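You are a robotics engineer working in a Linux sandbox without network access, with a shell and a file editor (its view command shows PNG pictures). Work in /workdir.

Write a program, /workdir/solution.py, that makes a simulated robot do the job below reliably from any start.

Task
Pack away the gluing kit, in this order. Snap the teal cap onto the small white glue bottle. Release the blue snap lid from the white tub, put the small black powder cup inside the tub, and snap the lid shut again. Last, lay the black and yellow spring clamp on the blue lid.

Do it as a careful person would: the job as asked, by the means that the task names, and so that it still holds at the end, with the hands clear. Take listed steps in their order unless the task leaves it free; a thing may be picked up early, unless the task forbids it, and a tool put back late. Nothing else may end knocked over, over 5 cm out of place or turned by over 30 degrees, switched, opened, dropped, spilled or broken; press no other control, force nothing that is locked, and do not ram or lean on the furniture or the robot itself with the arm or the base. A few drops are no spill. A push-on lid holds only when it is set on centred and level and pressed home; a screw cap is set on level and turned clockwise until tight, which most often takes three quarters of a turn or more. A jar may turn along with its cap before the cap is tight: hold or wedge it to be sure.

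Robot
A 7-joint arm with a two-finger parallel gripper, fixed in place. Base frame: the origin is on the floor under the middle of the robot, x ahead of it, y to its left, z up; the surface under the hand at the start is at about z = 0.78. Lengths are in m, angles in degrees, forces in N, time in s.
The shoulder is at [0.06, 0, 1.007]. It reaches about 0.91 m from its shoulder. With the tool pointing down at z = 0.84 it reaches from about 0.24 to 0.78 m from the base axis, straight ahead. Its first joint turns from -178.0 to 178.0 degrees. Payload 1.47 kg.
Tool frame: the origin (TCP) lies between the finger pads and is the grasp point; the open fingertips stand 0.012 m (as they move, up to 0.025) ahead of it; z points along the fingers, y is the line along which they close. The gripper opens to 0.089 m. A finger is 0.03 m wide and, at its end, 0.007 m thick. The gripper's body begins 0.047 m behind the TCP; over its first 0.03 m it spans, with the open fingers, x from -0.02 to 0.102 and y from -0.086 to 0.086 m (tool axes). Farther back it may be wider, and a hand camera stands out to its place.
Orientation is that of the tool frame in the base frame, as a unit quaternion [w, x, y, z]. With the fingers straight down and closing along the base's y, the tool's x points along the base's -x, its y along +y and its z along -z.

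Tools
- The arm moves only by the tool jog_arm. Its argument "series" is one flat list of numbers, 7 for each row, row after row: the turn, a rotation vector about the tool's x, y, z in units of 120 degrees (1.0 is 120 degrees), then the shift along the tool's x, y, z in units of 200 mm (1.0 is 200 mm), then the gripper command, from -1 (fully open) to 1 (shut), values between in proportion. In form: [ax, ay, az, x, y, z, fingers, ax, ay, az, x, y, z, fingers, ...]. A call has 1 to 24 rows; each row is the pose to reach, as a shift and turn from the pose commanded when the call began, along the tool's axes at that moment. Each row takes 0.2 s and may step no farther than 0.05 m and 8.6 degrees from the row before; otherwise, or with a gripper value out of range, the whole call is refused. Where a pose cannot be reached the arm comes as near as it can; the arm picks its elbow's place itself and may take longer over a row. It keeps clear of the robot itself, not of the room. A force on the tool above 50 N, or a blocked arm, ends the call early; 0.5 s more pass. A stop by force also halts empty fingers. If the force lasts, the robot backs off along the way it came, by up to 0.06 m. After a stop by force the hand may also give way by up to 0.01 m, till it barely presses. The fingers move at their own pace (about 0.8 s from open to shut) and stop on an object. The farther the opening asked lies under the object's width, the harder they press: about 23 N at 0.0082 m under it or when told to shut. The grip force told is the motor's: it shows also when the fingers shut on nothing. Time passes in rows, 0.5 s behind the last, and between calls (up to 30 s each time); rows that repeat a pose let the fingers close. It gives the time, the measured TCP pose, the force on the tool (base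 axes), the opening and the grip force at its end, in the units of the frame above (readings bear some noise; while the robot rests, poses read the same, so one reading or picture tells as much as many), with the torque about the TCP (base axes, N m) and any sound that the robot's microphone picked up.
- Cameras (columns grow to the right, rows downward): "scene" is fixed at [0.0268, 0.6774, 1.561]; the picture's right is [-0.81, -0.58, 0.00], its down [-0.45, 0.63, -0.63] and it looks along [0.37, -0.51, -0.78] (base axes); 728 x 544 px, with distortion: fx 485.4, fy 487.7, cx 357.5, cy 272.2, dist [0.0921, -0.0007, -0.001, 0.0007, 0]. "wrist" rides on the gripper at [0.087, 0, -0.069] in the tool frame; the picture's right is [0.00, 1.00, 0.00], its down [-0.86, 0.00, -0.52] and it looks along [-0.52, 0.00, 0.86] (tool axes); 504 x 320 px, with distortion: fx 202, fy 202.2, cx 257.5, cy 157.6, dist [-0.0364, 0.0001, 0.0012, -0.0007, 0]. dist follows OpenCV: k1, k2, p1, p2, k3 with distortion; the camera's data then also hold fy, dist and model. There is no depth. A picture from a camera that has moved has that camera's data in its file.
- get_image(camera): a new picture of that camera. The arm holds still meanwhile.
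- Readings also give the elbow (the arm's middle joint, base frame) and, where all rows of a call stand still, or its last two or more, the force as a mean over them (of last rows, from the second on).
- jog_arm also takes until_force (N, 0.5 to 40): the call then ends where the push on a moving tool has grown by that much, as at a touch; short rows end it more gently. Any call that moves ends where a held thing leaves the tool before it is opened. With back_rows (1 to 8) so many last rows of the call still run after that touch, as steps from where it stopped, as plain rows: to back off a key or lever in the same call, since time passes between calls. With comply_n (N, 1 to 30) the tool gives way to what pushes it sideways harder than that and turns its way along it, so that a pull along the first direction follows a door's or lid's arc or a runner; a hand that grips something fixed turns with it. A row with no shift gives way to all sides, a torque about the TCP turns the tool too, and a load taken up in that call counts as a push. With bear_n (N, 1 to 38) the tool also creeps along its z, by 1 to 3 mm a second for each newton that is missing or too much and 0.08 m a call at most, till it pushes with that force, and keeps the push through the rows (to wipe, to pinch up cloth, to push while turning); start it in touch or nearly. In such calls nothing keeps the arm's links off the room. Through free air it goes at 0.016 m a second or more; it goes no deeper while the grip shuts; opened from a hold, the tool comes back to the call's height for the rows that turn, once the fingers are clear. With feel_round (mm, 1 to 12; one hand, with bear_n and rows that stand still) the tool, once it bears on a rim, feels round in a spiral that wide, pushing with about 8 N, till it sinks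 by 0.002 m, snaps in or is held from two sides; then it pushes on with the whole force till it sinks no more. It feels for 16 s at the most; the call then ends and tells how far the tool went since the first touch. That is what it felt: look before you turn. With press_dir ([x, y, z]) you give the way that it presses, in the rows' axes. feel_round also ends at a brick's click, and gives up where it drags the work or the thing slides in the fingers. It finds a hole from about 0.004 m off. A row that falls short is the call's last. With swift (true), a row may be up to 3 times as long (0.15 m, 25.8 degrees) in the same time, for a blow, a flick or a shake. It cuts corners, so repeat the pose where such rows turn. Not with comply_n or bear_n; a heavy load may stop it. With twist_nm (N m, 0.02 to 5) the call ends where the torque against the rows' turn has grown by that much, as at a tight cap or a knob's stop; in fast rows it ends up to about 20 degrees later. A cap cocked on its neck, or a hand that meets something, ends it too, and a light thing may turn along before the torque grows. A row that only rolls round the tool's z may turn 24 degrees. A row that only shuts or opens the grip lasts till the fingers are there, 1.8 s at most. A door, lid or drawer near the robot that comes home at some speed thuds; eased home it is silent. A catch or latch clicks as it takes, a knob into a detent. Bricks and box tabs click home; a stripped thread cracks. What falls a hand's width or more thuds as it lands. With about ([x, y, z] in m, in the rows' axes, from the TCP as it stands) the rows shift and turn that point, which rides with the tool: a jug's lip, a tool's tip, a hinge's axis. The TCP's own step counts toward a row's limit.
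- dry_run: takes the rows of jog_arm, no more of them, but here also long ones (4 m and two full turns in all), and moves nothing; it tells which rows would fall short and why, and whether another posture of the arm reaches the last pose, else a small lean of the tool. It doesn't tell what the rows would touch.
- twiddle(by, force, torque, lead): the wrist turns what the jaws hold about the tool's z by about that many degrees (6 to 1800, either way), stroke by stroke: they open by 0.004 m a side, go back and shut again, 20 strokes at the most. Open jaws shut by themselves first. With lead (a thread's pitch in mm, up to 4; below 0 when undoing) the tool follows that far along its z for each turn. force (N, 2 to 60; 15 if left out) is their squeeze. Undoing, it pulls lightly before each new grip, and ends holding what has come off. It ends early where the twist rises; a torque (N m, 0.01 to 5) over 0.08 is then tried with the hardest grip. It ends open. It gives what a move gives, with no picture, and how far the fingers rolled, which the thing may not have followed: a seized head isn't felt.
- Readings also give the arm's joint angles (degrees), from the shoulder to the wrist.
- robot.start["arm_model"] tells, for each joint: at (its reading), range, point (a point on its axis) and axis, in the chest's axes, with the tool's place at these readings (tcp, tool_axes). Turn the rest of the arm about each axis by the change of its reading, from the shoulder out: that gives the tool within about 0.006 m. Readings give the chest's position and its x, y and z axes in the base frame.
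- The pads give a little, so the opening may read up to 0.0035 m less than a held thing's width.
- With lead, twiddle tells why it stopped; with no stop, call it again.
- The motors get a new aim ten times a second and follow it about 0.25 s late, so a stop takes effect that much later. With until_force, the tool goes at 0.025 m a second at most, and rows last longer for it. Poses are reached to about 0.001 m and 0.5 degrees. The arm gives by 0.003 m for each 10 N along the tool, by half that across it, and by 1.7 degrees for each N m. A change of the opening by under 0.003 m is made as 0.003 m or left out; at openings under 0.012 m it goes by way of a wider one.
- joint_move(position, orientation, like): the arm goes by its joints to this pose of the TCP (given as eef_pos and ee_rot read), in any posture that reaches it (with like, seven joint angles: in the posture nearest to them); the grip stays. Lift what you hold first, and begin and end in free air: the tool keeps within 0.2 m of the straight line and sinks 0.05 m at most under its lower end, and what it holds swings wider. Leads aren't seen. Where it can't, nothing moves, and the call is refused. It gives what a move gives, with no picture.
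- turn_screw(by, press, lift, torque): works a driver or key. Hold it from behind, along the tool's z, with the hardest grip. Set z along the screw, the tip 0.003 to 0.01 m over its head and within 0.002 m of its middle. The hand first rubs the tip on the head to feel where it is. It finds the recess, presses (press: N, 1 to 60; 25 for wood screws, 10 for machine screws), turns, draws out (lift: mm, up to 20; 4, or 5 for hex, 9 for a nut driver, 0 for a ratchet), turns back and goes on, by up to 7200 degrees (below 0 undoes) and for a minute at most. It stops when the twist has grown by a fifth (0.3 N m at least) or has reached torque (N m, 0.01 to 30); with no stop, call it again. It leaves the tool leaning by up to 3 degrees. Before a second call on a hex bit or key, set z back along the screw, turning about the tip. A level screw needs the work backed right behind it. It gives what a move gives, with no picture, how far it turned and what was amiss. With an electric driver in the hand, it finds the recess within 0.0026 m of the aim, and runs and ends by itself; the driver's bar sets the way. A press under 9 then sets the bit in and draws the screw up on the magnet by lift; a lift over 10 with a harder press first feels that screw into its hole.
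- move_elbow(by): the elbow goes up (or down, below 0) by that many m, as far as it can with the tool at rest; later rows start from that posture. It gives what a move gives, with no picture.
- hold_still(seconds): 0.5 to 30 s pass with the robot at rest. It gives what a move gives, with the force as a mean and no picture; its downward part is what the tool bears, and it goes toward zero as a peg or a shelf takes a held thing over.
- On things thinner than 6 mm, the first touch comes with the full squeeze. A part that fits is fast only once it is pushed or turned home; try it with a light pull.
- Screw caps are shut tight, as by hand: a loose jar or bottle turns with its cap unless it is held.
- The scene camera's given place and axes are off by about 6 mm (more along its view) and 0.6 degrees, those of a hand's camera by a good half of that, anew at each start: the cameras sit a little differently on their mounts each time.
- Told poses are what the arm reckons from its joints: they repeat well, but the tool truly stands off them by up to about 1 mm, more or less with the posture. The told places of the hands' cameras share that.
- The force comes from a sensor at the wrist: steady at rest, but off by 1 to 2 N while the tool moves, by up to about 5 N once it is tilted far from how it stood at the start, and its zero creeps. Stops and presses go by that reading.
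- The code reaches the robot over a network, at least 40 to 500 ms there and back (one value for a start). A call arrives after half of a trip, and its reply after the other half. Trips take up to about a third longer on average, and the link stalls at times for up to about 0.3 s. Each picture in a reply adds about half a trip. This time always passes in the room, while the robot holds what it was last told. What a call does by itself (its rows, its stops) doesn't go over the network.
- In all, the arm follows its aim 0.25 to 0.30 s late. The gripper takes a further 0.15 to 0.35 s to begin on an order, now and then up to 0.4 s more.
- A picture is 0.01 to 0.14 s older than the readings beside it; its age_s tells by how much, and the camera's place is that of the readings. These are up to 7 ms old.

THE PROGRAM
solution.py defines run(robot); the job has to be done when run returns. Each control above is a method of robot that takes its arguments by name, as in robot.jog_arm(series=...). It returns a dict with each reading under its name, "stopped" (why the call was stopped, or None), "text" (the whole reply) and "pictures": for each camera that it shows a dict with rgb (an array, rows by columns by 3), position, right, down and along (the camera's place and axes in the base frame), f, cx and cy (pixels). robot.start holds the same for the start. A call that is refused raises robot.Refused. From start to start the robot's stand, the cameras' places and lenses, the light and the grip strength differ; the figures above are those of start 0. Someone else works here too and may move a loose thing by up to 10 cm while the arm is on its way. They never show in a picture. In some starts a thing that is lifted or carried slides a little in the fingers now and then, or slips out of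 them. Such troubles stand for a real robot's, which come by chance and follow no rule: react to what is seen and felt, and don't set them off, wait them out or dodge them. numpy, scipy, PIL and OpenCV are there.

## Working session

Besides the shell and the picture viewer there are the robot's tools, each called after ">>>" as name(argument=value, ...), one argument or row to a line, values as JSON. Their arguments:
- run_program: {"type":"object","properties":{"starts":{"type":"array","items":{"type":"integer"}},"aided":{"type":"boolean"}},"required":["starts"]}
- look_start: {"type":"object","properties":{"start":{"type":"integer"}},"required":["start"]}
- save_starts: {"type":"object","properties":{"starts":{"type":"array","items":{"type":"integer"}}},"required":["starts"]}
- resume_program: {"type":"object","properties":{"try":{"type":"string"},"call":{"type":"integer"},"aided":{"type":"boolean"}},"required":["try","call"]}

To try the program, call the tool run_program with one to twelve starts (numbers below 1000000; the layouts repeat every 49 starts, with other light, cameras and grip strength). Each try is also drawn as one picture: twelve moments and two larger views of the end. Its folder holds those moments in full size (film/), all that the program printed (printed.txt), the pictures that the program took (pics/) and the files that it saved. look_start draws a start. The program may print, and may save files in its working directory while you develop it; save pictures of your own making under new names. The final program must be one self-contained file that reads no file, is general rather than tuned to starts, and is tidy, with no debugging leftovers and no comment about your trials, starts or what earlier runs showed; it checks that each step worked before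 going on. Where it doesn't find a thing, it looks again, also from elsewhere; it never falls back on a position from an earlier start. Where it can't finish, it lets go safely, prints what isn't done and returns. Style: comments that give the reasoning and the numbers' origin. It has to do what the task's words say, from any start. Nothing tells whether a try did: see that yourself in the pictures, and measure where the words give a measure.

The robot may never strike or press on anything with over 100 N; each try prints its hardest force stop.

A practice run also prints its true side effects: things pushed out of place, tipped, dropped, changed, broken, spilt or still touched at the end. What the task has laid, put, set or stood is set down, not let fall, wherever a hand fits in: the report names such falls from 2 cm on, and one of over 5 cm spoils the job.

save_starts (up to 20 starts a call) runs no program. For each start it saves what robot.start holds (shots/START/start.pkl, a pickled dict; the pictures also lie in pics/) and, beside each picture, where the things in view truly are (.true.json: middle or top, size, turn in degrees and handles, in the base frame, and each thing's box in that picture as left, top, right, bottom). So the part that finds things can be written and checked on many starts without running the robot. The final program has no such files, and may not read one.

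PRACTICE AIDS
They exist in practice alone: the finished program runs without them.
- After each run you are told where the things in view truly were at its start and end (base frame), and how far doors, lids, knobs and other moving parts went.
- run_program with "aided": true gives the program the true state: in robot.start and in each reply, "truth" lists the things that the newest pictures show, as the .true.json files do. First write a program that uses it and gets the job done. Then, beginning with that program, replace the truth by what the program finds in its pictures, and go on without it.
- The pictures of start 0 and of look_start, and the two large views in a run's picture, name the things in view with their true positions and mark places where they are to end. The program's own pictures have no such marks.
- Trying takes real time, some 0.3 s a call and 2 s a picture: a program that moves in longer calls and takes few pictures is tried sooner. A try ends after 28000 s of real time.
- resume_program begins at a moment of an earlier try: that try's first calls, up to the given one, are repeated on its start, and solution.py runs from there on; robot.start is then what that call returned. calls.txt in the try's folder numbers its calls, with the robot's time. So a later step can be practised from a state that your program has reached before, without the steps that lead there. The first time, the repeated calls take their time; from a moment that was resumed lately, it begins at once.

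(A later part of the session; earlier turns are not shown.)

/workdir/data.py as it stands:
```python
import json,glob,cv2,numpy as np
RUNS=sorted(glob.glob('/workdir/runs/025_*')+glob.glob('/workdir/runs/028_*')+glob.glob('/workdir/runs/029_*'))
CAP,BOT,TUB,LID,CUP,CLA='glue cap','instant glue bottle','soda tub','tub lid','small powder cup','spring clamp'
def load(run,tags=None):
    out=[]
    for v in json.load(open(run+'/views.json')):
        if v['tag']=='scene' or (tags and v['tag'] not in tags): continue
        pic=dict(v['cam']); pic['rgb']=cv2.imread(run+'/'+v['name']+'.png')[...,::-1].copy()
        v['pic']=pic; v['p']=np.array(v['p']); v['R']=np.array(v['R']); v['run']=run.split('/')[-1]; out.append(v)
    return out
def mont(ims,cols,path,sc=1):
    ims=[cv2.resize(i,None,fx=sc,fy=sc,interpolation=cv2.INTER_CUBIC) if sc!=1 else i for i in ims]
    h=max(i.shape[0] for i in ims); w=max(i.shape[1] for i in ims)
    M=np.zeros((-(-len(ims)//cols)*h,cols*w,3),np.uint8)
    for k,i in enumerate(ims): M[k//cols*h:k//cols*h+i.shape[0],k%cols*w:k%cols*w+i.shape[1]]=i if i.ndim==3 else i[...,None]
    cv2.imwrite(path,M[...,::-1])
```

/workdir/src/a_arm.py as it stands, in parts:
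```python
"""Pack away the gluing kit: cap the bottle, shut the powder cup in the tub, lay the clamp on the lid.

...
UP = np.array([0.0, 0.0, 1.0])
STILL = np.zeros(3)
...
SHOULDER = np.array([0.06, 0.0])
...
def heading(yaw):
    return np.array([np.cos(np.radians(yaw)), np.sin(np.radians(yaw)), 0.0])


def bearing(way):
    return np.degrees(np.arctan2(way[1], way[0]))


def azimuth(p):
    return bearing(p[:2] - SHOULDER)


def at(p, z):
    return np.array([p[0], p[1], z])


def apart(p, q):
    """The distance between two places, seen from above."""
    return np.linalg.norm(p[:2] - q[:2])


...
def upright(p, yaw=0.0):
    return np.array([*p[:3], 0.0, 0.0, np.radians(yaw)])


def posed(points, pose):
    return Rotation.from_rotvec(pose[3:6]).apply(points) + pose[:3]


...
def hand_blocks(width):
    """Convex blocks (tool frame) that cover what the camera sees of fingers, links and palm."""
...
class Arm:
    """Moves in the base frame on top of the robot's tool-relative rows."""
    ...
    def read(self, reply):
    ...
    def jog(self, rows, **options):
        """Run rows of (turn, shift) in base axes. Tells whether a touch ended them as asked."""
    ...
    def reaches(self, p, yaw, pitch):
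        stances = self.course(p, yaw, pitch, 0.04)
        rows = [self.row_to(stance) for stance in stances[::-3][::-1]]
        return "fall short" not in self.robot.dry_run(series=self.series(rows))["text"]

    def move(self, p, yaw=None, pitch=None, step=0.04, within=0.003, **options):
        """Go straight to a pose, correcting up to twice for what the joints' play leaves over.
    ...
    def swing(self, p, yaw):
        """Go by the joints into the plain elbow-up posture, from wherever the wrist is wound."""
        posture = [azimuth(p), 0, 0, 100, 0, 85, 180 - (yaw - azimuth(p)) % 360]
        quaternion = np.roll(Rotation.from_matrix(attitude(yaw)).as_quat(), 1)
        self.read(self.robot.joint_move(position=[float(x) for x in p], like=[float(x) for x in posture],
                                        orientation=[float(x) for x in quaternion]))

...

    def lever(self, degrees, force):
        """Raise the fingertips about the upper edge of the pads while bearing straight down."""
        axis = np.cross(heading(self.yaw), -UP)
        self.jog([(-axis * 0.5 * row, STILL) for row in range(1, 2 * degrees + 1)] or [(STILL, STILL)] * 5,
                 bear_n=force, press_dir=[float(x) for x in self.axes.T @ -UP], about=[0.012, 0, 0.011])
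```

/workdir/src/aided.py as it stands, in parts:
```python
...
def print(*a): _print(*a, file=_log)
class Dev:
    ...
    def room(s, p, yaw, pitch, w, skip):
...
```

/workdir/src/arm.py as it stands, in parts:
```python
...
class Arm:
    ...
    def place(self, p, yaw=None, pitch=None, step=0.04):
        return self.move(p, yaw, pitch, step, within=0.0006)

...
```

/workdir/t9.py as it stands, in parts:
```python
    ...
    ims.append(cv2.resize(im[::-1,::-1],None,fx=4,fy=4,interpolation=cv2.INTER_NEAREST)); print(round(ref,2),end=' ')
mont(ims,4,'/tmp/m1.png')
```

```bash
cd /workdir && python - <<'E'
s=open('src/a_arm.py').read()
i=s.index("    def lever(")
s=s[:i]+'''    def lever(self, degrees, force):
        """Raise the back of the hand about the upper corner of the fingertips, in half degrees,
        while bearing straight down so that the work stays on the table."""
        turns = np.linspace(0, degrees, max(5, 2 * degrees + 1))[1:]
        self.jog([(-self.axes[:, 1] * turn, STILL) for turn in turns], bear_n=force,
                 press_dir=[float(x) for x in self.axes.T @ -UP], about=[0.012, 0, 0.011])
'''
open('src/a_arm.py','w').write(s)
E
cat > src/b_see.py <<'E'


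# -------------------------------------------------------------------------------- the things

def turned(*profiles):
    """The convex parts of a round thing as point clouds, from profiles of (radius, height)."""
    angles = np.linspace(0, 2 * np.pi, 48, endpoint=False)
    return [np.array([(r * np.cos(a), r * np.sin(a), z) for r, z in profile for a in angles]) / 1000
            for profile in profiles]


def slabs(*plans, low=4, high=22):
    """Convex parts with upright sides, from their plans (x, y), each with its mirror image."""
    return [np.array([(x, side * y, z) for x, y in plan for z in (low, high)]) / 1000
            for plan in plans for side in ((1, -1) if min(y for _, y in plan) > 0 else (1,))]


# How a change of colour from outside a thing to inside it tells of its edge.
def bluer(change):
    return change[..., 2] - change[..., 0]


def yellower(change):
    return change[..., 1] - change[..., 2]


def darker(change):
    return -change[..., 0]


def unlike(change):
    return np.linalg.norm(change, axis=-1)


# parts: the shapes whose outline is fitted, measured in close pictures. body: all that takes up
# room. colour: what the parts must show, if anything. A true fit scores 0.6 to 0.9 in
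# View.likeness, or from 0.45 on for the white bottle on light wood; chance fits stay under 0.4.
Thing = namedtuple("Thing", "name parts body contrast colour least")


def thing(name, parts, contrast, colour=None, least=0.45, rest=()):
    return Thing(name, parts, parts + list(rest), contrast, colour, least)


CAP = thing("teal cap", turned([(5.7, 0), (4.6, 26), (3.1, 27.5)]), darker, "teal")
BOTTLE = thing("glue bottle", turned([(13.2, 0), (14.2, 1.5), (14.2, 44), (12.6, 50), (8, 55)],
                                     [(8, 54), (8, 63.7), (4, 65.7)], [(3.8, 65.7), (1.1, 84.8)]), unlike, least=0.38)
LID = thing("blue lid", turned([(44.9, 1), (44.9, 8.3), (43.4, 10)]), bluer, "blue")
TUB = thing("white tub", turned([(37.9, 0), (42.3, 68.5)]), unlike)
CUP = thing("powder cup", turned([(29.8, 0), (32, 32)]), darker)
# The clamp's x points from its handles to its jaws. Its parts are the yellow sleeves and pads.
CLAMP = thing("spring clamp", slabs([(-72, 34), (-72, 44), (-30, 42), (-30, 31)],
                                    [(58, -7.5), (58, 7.5), (76, 7.5), (76, -7.5)]), yellower, "yellow", least=0.35,
              rest=slabs([(-72, 31), (-72, 45), (5, 28), (5, 11)], [(-8, -28), (-8, 28), (45, 27), (66, 13), (66, -13), (45, -27)]))

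LID_SEAT = 0.063        # the underside of the shut lid above the table
LID_TOP = 0.073
CAP_SEAT = 0.066        # the cap's mouth above the table, once it is on the bottle
CAP_RADIUS = 0.0053


# ------------------------------------------------------------------------------------ seeing

def ramp(value, none, full):
    return np.clip((value - none) / (full - none), 0, 1)


def sample(image, pixels):
    """An image's values between its pixels; 0 outside it."""
    flat = pixels.reshape(-1, pixels.shape[-2], 2).astype(np.float32)
    return cv2.remap(image, flat, None, cv2.INTER_LINEAR).reshape(pixels.shape[:-1] + image.shape[2:])


class View:
    """An undistorted picture with its camera. mount is the camera's shift and turn from where it
    is said to be; all views of one camera share it, and so gain by a later calibration."""

    def __init__(self, picture, mount):
        self.mount = mount
        self.origin = np.array(picture["position"])
        self.axes = np.array([picture[name] for name in ("right", "down", "along")])
        self.focus = np.array([picture["f"], picture["fy"]])
        self.middle = np.array([picture["cx"], picture["cy"]])
        lens = np.array([[picture["f"], 0, picture["cx"]], [0, picture["fy"], picture["cy"]], [0, 0, 1]])
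        rgb = cv2.undistort(picture["rgb"].astype(np.float32), lens, np.array(picture["dist"]))
        self.rgb = cv2.GaussianBlur(rgb, (0, 0), 0.6)
        self.open = np.zeros(rgb.shape[:2], np.float32)     # 1 where the picture can be used
        self.open[3:-3, 3:-3] = 1
        # The edges' direction as a doubled angle, so that dark-to-light and light-to-dark agree.
        # Its length nears 1 above 5 grey levels a pixel, which wood grain and noise stay under.
        across, down = (cv2.Sobel(self.rgb, cv2.CV_32F, *order) / 8 for order in ((1, 0), (0, 1)))
        energy = (across ** 2 + down ** 2).sum(2, keepdims=True) + 5.0 ** 2
        self.edge = np.dstack([(across ** 2 - down ** 2).sum(2), 2 * (across * down).sum(2)]) / energy
        # Colours as log ratios, which brightness doesn't change; a cast shifts them by some 0.08.
        red, green, blue = np.log(self.rgb + 10).transpose(2, 0, 1)
        self.colour = dict(blue=ramp(blue - red, 0.05, 0.25) * ramp(blue - green, 0, 0.06),
                           teal=ramp(green - red, 0, 0.2) * ramp(blue - green, 0.14, 0.06) * ramp(blue - green, -0.4, -0.3),
                           yellow=ramp(green - blue, 0.35, 0.55) * ramp(red - green, 0.3, 0.2))

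    def camera(self):
        """The camera's true axes (as rows) and place."""
        axes = Rotation.from_rotvec(self.mount[3:]).as_matrix() @ self.axes
        return axes, self.origin + self.mount[:3] @ axes

    def project(self, points):
        axes, origin = self.camera()
        local = (points - origin) @ axes.T
        return self.middle + self.focus * local[..., :2] / np.maximum(local[..., 2:], 0.005)

    def on_level(self, pixels, z):
        axes, origin = self.camera()
        rays = (pixels - self.middle) / self.focus @ axes[:2] + axes[2]
        return origin + rays * ((z - origin[2]) / np.minimum(rays[:, 2], -0.05))[:, None]

    def hide(self, points, margin):
        hull = cv2.convexHull(np.clip(self.project(points), -5000, 5000).round().astype(np.int32))
        cv2.fillConvexPoly(self.open, hull, 0)
        cv2.polylines(self.open, [hull], True, 0, 2 * margin)

    def outline(self, parts, pose, count):
        """Evenly spread points on a thing's outline and halfway in from them (both in its own
        frame), and the outline's outward normals in the picture."""
        rims = []
        for part in parts:
            pixels = self.project(posed(part, pose))
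            corners = cv2.convexHull(pixels.astype(np.float32), returnPoints=False)[:, 0]
            sides = np.roll(pixels[corners], -1, 0) - pixels[corners]
            lengths = np.linalg.norm(sides, axis=1) + 1e-9
            normals = sides[:, ::-1] * [1, -1] / lengths[:, None]
            rims.append((part[corners], lengths, normals, (pixels[corners] * normals).sum(1)))
        spacing = sum(rim[1].sum() for rim in rims) / count
        found = []
        for part, rim in zip(parts, rims):
            corners, lengths, normals, _ = rim
            ends = np.cumsum(lengths)
            way = np.arange(0, ends[-1], spacing)
            side = np.searchsorted(ends, way)
            share = ((ends[side] - way) / lengths[side])[:, None]
            points = corners[side] * share + np.roll(corners, -1, 0)[side] * (1 - share)
            outside = np.ones(len(points), bool)
            for other in rims:
                if other is not rim:
                    outside &= (self.project(posed(points, pose)) @ other[2].T - other[3]).max(1) > 0.5
            found.append(np.hstack([points, (points + part.mean(0)) / 2, normals[side]])[outside])
        return np.hsplit(np.vstack(found), [3, 6])

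    def likeness(self, thing, pose, shifts):
        """For each shift of the pose: the share of the outline that has an edge along it, the
        share of the inside that has the thing's colour, and the share that is in sight."""
        if np.any(np.abs(self.project(pose[:3]) - self.middle) > self.middle + 60):
            return np.zeros((3, len(shifts)))
        points, inner, normals = self.outline(thing.parts, pose, 60)
        pixels = self.project(posed(points, pose) + shifts[:, None])
        seen = sample(self.open, pixels)
        doubled = np.stack([normals[:, 0] ** 2 - normals[:, 1] ** 2, 2 * normals[:, 0] * normals[:, 1]], 1)
        edged = (sample(self.edge, pixels) * doubled).sum(2)
        tinted = sample(self.colour[thing.colour], self.project(posed(inner, pose) + shifts[:, None])) if thing.colour else 1
        return np.array([edged * seen, tinted * seen, seen]).mean(2)

    def edges(self, thing, pose, reach):
        """Outline points, their normals, and the edges found within reach (pixels) of them."""
        points, _, normals = self.outline(thing.parts, pose, 90)
        pixels = self.project(posed(points, pose))
        steps = np.arange(-reach - 1, reach + 1.1, 0.5)
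        lines = pixels[:, None] + steps[:, None] * normals[:, None]
        colours = sample(self.rgb, lines)
        slope = thing.contrast(colours[:, :-2] - colours[:, 2:]) * (sample(self.open, lines[:, 1:-1]) > 0.5)
        before, peak, after = slope[:, :-2], slope[:, 1:-1], slope[:, 2:]
        strength = np.where((peak >= before) & (peak > after) & (before * after > 0) & (peak > 5), peak, 0)
        # A faint edge close by beats a strong one farther off. A parabola gives the exact place.
        best = np.arange(len(points)), np.argmax(np.sqrt(strength) * np.exp(-0.5 * (steps[2:-2] / reach) ** 2), 1)
        offset = steps[best[1] + 2] + 0.25 * (after - before)[best] / np.maximum((2 * peak - before - after)[best], 1e-3)
        good = (strength[best] > 0) & (sample(self.open, pixels[None])[0] > 0.5)
        return points[good], normals[good], (pixels + offset[:, None] * normals)[good]


def scores(views, thing, pose, shifts=STILL[None]):
    """How well all views together bear a pose out, from 0 to 1. What is barely in sight counts
    for little, and a good third of the inside has to show the thing's colour."""
    edged, tinted, seen = sum(view.likeness(thing, pose, shifts) for view in views)
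    return edged / (seen + 0.15) * ramp(tinted / (seen + 1e-6), 0.05, 0.35)


def refine(views, thing, pose, slack, mount_slack=(0,) * 6, reaches=(4, 3, 2)):
    """Move a pose until its outline lies on the edges. slack says by how much each of its six
    numbers may be off; with mount_slack the camera's mount is corrected along with it."""
    mount = views[0].mount
    spread = np.array([*slack, *mount_slack])
    free = spread > 0
    prior = np.array([*pose, *mount])
    state, values = prior.copy(), np.zeros(free.sum())

    def cost(values, matches, noise):
        state[free] = prior[free] + values * spread[free]
        mount[:] = state[6:]
        miss = np.concatenate([((view.project(posed(points, state)) - pixels) * normals).sum(1)
                               for view, (points, normals, pixels) in zip(views, matches)]) / noise
        # Cauchy's loss, so that edges of shadows and print don't pull.
        return np.concatenate([np.sign(miss) * np.sqrt(np.log1p(miss ** 2)), values * 1.5])

    for reach in reaches:
        matches = [view.edges(thing, state, reach) for view in views]
        values = least_squares(cost, values, args=(matches, reach / 4), ftol=1e-4).x
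        cost(values, matches, 1)
    return state[:6]


def sweep(views, thing, pose, radius):
    """Slide a pose over its level in steps of 1.5 pixels; the best (score, pose) of each patch."""
    step = 1.5 * min(np.linalg.norm(view.origin - pose[:3]) / view.focus[0] for view in views)
    shifts = np.mgrid[-8:8, -8:8, :1].reshape(3, -1).T * step
    patches = np.mgrid[-30:31, -30:31, :1].reshape(3, -1).T * step * 16
    found = []
    for patch in patches[np.linalg.norm(patches, axis=1) < radius + 8 * step]:
        there = pose + [*patch, 0, 0, 0]
        score = scores(views, thing, there, shifts)
        found.append((score.max(), there + [*shifts[score.argmax()], 0, 0, 0]))
    return found


def clamp_guesses(views, z):
    """Poses of the clamp on a level, from pairs of yellow spots that lie as two of its parts do."""
    marks = [part.mean(0) for part in CLAMP.parts]
    found = []
    for view in views:
        _, _, stats, middles = cv2.connectedComponentsWithStats((view.colour["yellow"] * view.open > 0.5).astype(np.uint8))
        largest = [i for i in np.argsort(-stats[:, cv2.CC_STAT_AREA])[1:9] if stats[i, cv2.CC_STAT_AREA] > 12]
        for a, b in permutations(view.on_level(middles[largest], z + 0.015), 2):
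            for mark_a, mark_b in ((marks[0], marks[1]), (marks[0], marks[2]), (marks[1], marks[2])):
                if abs(apart(a, b) - apart(mark_a, mark_b)) < 0.012:
                    pose = upright(STILL, bearing(b - a) - bearing(mark_b - mark_a))
                    pose[:3] = at((a + b) / 2 - posed((mark_a + mark_b) / 2, pose), z)
                    shifts = np.mgrid[-3:4, -3:4, :1].reshape(3, -1).T * 0.002
                    score = scores(views, CLAMP, pose, shifts)
                    found.append((score.max(), pose + [*shifts[score.argmax()], 0, 0, 0]))
    return found


def best_fit(views, thing, guesses, slack):
    """Refine the most promising guesses; the best (score, pose), or (0, None)."""
    poses = [refine(views, thing, pose, slack) for score, pose in sorted(guesses, key=lambda guess: -guess[0])[:5] if score > 0.1]
    return max(((scores(views, thing, pose)[0], pose) for pose in poses), key=lambda fit: fit[0], default=(0, None))


def relief(views, table):
    """Points in space on the sharp edges of a row of overlapping views. For each height in turn
    the neighbours are laid over a view; an edge is at the height where both of them match it."""
    greys = [np.log(view.rgb.mean(2) + 10) for view in views]
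    details = [grey - cv2.GaussianBlur(grey, (0, 0), 3) for grey in greys]
    heights = table + np.arange(-0.04, 0.2, 0.004)
    square = np.float32([[150, 60], [350, 60], [350, 200], [150, 200]])
    points = []
    for i, view in list(enumerate(views))[1:-1]:
        rows, columns = np.nonzero((np.linalg.norm(view.edge, axis=2) > 0.7) & (cv2.erode(view.open, np.ones((9, 9))) > 0))
        misfit = np.zeros((len(heights), len(rows)))
        for level, z in enumerate(heights):
            for j in (i - 1, i + 1):
                warp = cv2.getPerspectiveTransform(views[j].project(view.on_level(square, z)).astype(np.float32), square)
                laid = cv2.warpPerspective(details[j] * views[j].open, warp, view.open.shape[::-1])
                differ, total = (cv2.blur(image, (9, 9))[rows, columns] for image in
                                 (np.abs(details[i] - laid), np.abs(details[i]) + np.abs(laid)))
                misfit[level] += differ / (total + 1e-3) / 2        # 0 if alike, about 0.7 by chance
        best = misfit.argmin(0)
        rival = np.where(np.abs(heights[:, None] - heights[best]) > 0.015, misfit, 1).min(0)
        sure = (misfit.min(0) < np.minimum(0.35, 0.75 * rival)) & (best > 0) & (best < len(heights) - 1)
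        points.append(view.on_level(np.stack([columns, rows], 1)[sure], heights[best[sure]]))
    points = np.vstack(points)
    crowded = cKDTree(points).query_ball_point(points, 0.012, return_length=True) > 12      # lone points are mismatches
    return np.unique((points[crowded] / 0.006).round(), axis=0) * 0.006
E
cat > solution.py <<'E'
E
cat src/a_arm.py src/b_see.py > solution.py; cat >> solution.py <<'E'

import json
def run(robot):
    a = Arm(robot); log = []; T = {}
    def see(r):
        for t in r.get('truth') or []:
            if 'yaw' in t and 'size' in t: T[t['name']] = {k: t[k] for k in ('centre','yaw','tilt','size')}
    see(robot.start)
    def pic(tag):
        r = robot.get_image(camera='wrist'); see(r); p = r['pictures']['wrist']; name = 'v%02d_%s' % (len(log), tag)
        cv2.imwrite(name + '.png', p['rgb'][..., ::-1])
        log.append(dict(name=name, tag=tag, cam={k: np.array(v).tolist() for k, v in p.items() if k != 'rgb'}, p=a.p.tolist(), R=a.axes.tolist(), width=a.width, yaw=a.yaw, pitch=a.pitch, T=dict(T)))
        json.dump(log, open('views.json', 'w'))
    az0 = 30 if 'tub lid' not in T else azimuth(np.array(T['tub lid']['centre']))
    for k, da in enumerate(range(39, -40, -13)):
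        az = az0 + da; p = at(SHOULDER, .78 + .3) + heading(az) * (.44, .5)[k % 2]
        if k == 0: a.swing(p + UP * .02, az + 180); a.opening = 0
        a.move(p, az + 180, -31); pic('survey')
    lid = np.array(T['tub lid']['centre'])
    for k, dy in enumerate((60, 140, 220, 300)):
        y = azimuth(lid) + dy
        a.move(at(lid, .78 + (.13, .18)[k % 2]) + heading(y) * .045 + heading(y + 90) * (.03, .03, -.03, -.03)[k], y, 0); pic('calib')
    print(a.reaches(a.p + [.05, 0, 0], a.yaw, 0), a.reaches(a.p + [.6, 0, 0], a.yaw, 0), a.reaches(at(lid, .824), azimuth(lid) + 250, -78), a.reaches(at(lid, .824), azimuth(lid) + 20, -78))
E
```

```text
(no output)
```

>>> run_program(
  starts=[2,5,13,16],
  aided=true,
)

```text
start 2: the program ran to its end; ended at 28 s after 27 calls; force stops 0; side effects: none; picture: runs/031_start2/film.png
truly, at the start (base frame, m): instant glue bottle middle [0.643, 0.064, 0.823], turned -45.0 degrees; soda tub middle [0.403, 0.191, 0.815], turned -45.0 degrees; small powder cup middle [0.509, 0.297, 0.796], turned -45.0 degrees; spring clamp middle [0.25, 0.46, 0.792], turned -45.0 degrees; tub lid middle [0.403, 0.191, 0.848], turned -45.0 degrees; marked pipe middle [0.24, 0.636, 0.848], turned -45.0 degrees; pipe cradle middle [0.24, 0.636, 0.798], turned -45.0 degrees; pipe lamp body middle [0.458, 0.473, 0.836], turned -69.0 degrees
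truly, at the end (base frame, m): instant glue bottle middle [0.643, 0.064, 0.823], turned -45.0 degrees; soda tub middle [0.403, 0.191, 0.815], turned -45.0 degrees; small powder cup middle [0.509, 0.297, 0.796], turned -45.0 degrees; tub lid middle [0.403, 0.191, 0.848], turned -45.0 degrees; glue cap middle [0.573, -0.007, 0.794], turned -45.0 degrees; pipe lamp body middle [0.458, 0.473, 0.836], turned -69.0 degrees; teaspoon middle [0.739, 0.152, 0.787], turned 37.0 degrees
True False True False

start 5: the program ran to its end; ended at 31 s after 27 calls; force stops 0; side effects: none; picture: runs/031_start5/film.png
truly, at the start (base frame, m): instant glue bottle middle [0.714, 0.135, 0.823], turned -45.0 degrees; soda tub middle [0.474, 0.262, 0.815], turned -45.0 degrees; small powder cup middle [0.58, 0.368, 0.796], turned -45.0 degrees; spring clamp middle [0.32, 0.531, 0.792], turned -45.0 degrees; tub lid middle [0.474, 0.262, 0.848], turned -45.0 degrees; glue cap middle [0.643, 0.064, 0.794], turned -45.0 degrees
truly, at the end (base frame, m): instant glue bottle middle [0.714, 0.135, 0.823], turned -45.0 degrees; soda tub middle [0.474, 0.262, 0.815], turned -45.0 degrees; small powder cup middle [0.58, 0.368, 0.796], turned -45.0 degrees; spring clamp middle [0.32, 0.531, 0.792], turned -45.0 degrees; tub lid middle [0.474, 0.262, 0.848], turned -45.0 degrees; glue cap middle [0.643, 0.064, 0.794], turned -45.0 degrees; pipe lamp body middle [0.529, 0.543, 0.836], turned -69.0 degrees; teaspoon middle [0.81, 0.223, 0.787], turned 37.0 degrees
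True False True False

start 13: the program ran to its end; ended at 37 s after 27 calls; force stops 0; side effects: none; picture: runs/031_start13/film.png
truly, at the start (base frame, m): instant glue bottle middle [0.643, 0.135, 0.823], turned -45.0 degrees; soda tub middle [0.403, 0.262, 0.815], turned -45.0 degrees; small powder cup middle [0.509, 0.368, 0.796], turned -45.0 degrees; spring clamp middle [0.25, 0.531, 0.792], turned -45.0 degrees; tub lid middle [0.403, 0.262, 0.848], turned -45.0 degrees; glue cap middle [0.573, 0.064, 0.794], turned -45.0 degrees
truly, at the end (base frame, m): instant glue bottle middle [0.643, 0.135, 0.823], turned -45.0 degrees; soda tub middle [0.403, 0.262, 0.815], turned -45.0 degrees; small powder cup middle [0.509, 0.368, 0.796], turned -45.0 degrees; spring clamp middle [0.25, 0.531, 0.792], turned -45.0 degrees; tub lid middle [0.403, 0.262, 0.848], turned -45.0 degrees; glue cap middle [0.573, 0.064, 0.794], turned -45.0 degrees; pipe lamp body middle [0.458, 0.543, 0.836], turned -69.0 degrees; teaspoon middle [0.739, 0.223, 0.787], turned 37.0 degrees
True False True False

start 16: the program ran to its end; ended at 29 s after 27 calls; force stops 0; side effects: none; picture: runs/031_start16/film.png
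truly, at the start (base frame, m): instant glue bottle middle [0.679, 0.029, 0.823], turned -45.0 degrees; soda tub middle [0.438, 0.156, 0.815], turned -45.0 degrees; small powder cup middle [0.544, 0.262, 0.796], turned -45.0 degrees; spring clamp middle [0.285, 0.425, 0.792], turned -45.0 degrees; tub lid middle [0.438, 0.156, 0.848], turned -45.0 degrees; glue cap middle [0.608, -0.042, 0.794], turned -45.0 degrees
truly, at the end (base frame, m): instant glue bottle middle [0.679, 0.029, 0.823], turned -45.0 degrees; soda tub middle [0.438, 0.156, 0.815], turned -45.0 degrees; small powder cup middle [0.544, 0.262, 0.796], turned -45.0 degrees; spring clamp middle [0.285, 0.425, 0.792], turned -45.0 degrees; tub lid middle [0.438, 0.156, 0.848], turned -45.0 degrees; glue cap middle [0.608, -0.042, 0.794], turned -45.0 degrees; pipe lamp body middle [0.494, 0.437, 0.836], turned -69.0 degrees; teaspoon middle [0.774, 0.117, 0.787], turned 37.0 degrees
True False True False
```

```bash
cd /workdir && ls src && cat > dev.py <<'E'
from data import *
exec(open('/workdir/src/a_arm.py').read()); exec(open('/workdir/src/b_see.py').read().replace('CAP = thing','KCAP = thing').replace('LID = thing','KLID = thing').replace('TUB = thing','KTUB = thing').replace('CUP = thing','KCUP = thing'))
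K=dict(cap=KCAP,lid=KLID,tub=KTUB,cup=KCUP,bottle=BOTTLE,clamp=CLAMP)
def T(v,n): return np.array(v['T'][n]['centre'])
def draw(view,parts,pose,s=4,pad=12,extra=None):
    pts,_,nor=view.outline(parts,pose,90); px=view.project(posed(pts,pose))
    lo=np.clip(px.min(0)-pad,0,[500,316]).astype(int); hi=np.clip(px.max(0)+pad,4,[504,320]).astype(int)
    im=np.clip(view.rgb,0,255).astype(np.uint8)[lo[1]:hi[1],lo[0]:hi[0]]
    if s<0: s=-s/max(im.shape[:2])
    im=cv2.resize(im,None,fx=s,fy=s,interpolation=cv2.INTER_CUBIC)
    for q in px: cv2.circle(im,tuple(((q-lo+.5)*s).astype(int)),1,(255,0,0),-1)
    if extra: cv2.putText(im,extra,(2,12),0,.4,(255,255,0),1)
    return im
def mk(v,mount,margin=2):
    w=View(v['pic'],mount)
    for b in hand_blocks(v['width']): w.hide(v['p']+b@v['R'].T,margin)
    return w
def truepose(v,k):
    if k=='clamp': y=v['T'][CLA]['yaw']; return upright(T(v,CLA)-heading(y+90)*.022-UP*.012,y)
    n,h=dict(cap=(CAP,.014),bottle=(BOT,.043),cup=(CUP,.016),tub=(TUB,.035),lid=(LID,.005))[k]
    return upright(T(v,n)-UP*h)
E
cat > t11.py <<'E'
from dev import *
import time
ims=[]
for r in sorted(glob.glob('runs/031_*')):
    vs=load(r); mount=np.zeros(6); views=[mk(v,mount,12) for v in vs]; lid=truepose(vs[-1],'lid')
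    pose=refine(views[7:],KLID,lid,[.01,.01,0,0,0,0],[.004]*3+[.006]*3,reaches=(16,8,4,3,2))
    print(r,np.round(mount[:3]*1e3,1),np.round(np.degrees(mount[3:]),2),[round(scores([w],KLID,pose)[0],2) for w in views])
    t=time.time(); P=relief(views[:7],.78); print(len(P),'%.1fs'%(time.time()-t))
    im=np.zeros((480,480,3),np.uint8)
    for p in P[np.argsort(P[:,2])]:
        j,i=(240-(p-lid[:3])[1::-1]*400).astype(int); h=p[2]-.78
        c=(90,90,90) if h<.012 else tuple(int(x) for x in cv2.applyColorMap(np.uint8([[min(255,h/.16*255)]]),cv2.COLORMAP_JET)[0,0,::-1]); cv2.circle(im,(int(j),int(i)),1,c,-1)
    for n,t in vs[-1]['T'].items():
        j,i=(240-(np.array(t['centre'])-lid[:3])[1::-1]*400).astype(int); cv2.putText(im,n[-5:],(int(j),int(i)),0,.35,(255,255,255),1)
    ims.append(im); out=[]
    for k in ('cap','bottle','cup','clamp'):
        t=time.time(); tr=truepose(vs[-1],k)
        G=clamp_guesses(views[:7],.78) if k=='clamp' else sweep(views[:7:2],K[k],upright(at(lid,.78)),.5)
        sl=[.01,.01,0,0,0,.1*(k=='clamp')]
        s,p=best_fit(views[:7],K[k],G,sl); s2,p2=best_fit(views[:7],K[k],[g for g in G if apart(g[1],tr)>.03],sl)
        out.append('%s %.2f/%.2f e%.1f %.1fs'%(k,s,s2,apart(p,tr)*1e3,time.time()-t))
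    print(out, np.degrees(p[5]))
ims+= [v['pic']['rgb'][:, 12:492] for v in vs[:7:2]]
mont(ims,4,'/tmp/m1.png')
E
python t11.py
```

```text
a_arm.py
aided.py
arm.py
b_see.py
see.py
runs/031_start13 [-0.2  2.1 -1.9] [-0.07  0.02 -0.06] [np.float64(0.75), np.float64(0.66), np.float64(0.74), np.float64(0.0), np.float64(0.74), np.float64(0.7), np.float64(0.77), np.float64(0.82), np.float64(0.82), np.float64(0.78), np.float64(0.81)]
4510 0.8s
['cap 0.71/0.10 e1.7 1.6s', 'bottle 0.54/0.34 e0.6 1.4s', 'cup 0.85/0.41 e1.4 1.2s', 'clamp 0.68/0.52 e0.4 0.5s'] -44.81329593721721
runs/031_start16 [-0.   0.2 -4.8] [ 0.07 -0.04  0.1 ] [np.float64(0.51), np.float64(0.55), np.float64(0.68), np.float64(0.0), np.float64(0.69), np.float64(0.59), np.float64(0.59), np.float64(0.81), np.float64(0.81), np.float64(0.79), np.float64(0.8)]
4044 0.8s
['cap 0.70/0.19 e1.9 1.7s', 'bottle 0.53/0.40 e1.4 1.4s', 'cup 0.75/0.41 e1.8 1.3s', 'clamp 0.68/0.46 e1.7 0.4s'] -44.94204596734069
runs/031_start2 [ 2.4 -1.1  2.3] [ 0.1  -0.32 -0.21] [np.float64(0.33), np.float64(0.41), np.float64(0.63), np.float64(0.0), np.float64(0.69), np.float64(0.5), np.float64(0.64), np.float64(0.79), np.float64(0.8), np.float64(0.79), np.float64(0.8)]
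4302 0.9s
['cap 0.75/0.03 e3.3 1.3s', 'bottle 0.56/0.39 e2.1 1.3s', 'cup 0.77/0.46 e1.3 1.1s', 'clamp 0.65/0.47 e0.8 0.5s'] -45.08281962234909
runs/031_start5 [-1.4 -0.5 -2.9] [ 0.34 -0.61  0.12] [np.float64(0.76), np.float64(0.79), np.float64(0.74), np.float64(0.58), np.float64(0.76), np.float64(0.76), np.float64(0.74), np.float64(0.79), np.float64(0.8), np.float64(0.78), np.float64(0.79)]
3124 0.7s
['cap 0.77/0.00 e1.9 1.5s', 'bottle 0.53/0.40 e1.8 1.4s', 'cup 0.81/0.42 e0.4 1.3s', 'clamp 0.66/0.47 e1.6 0.5s'] -44.92153178312603
```

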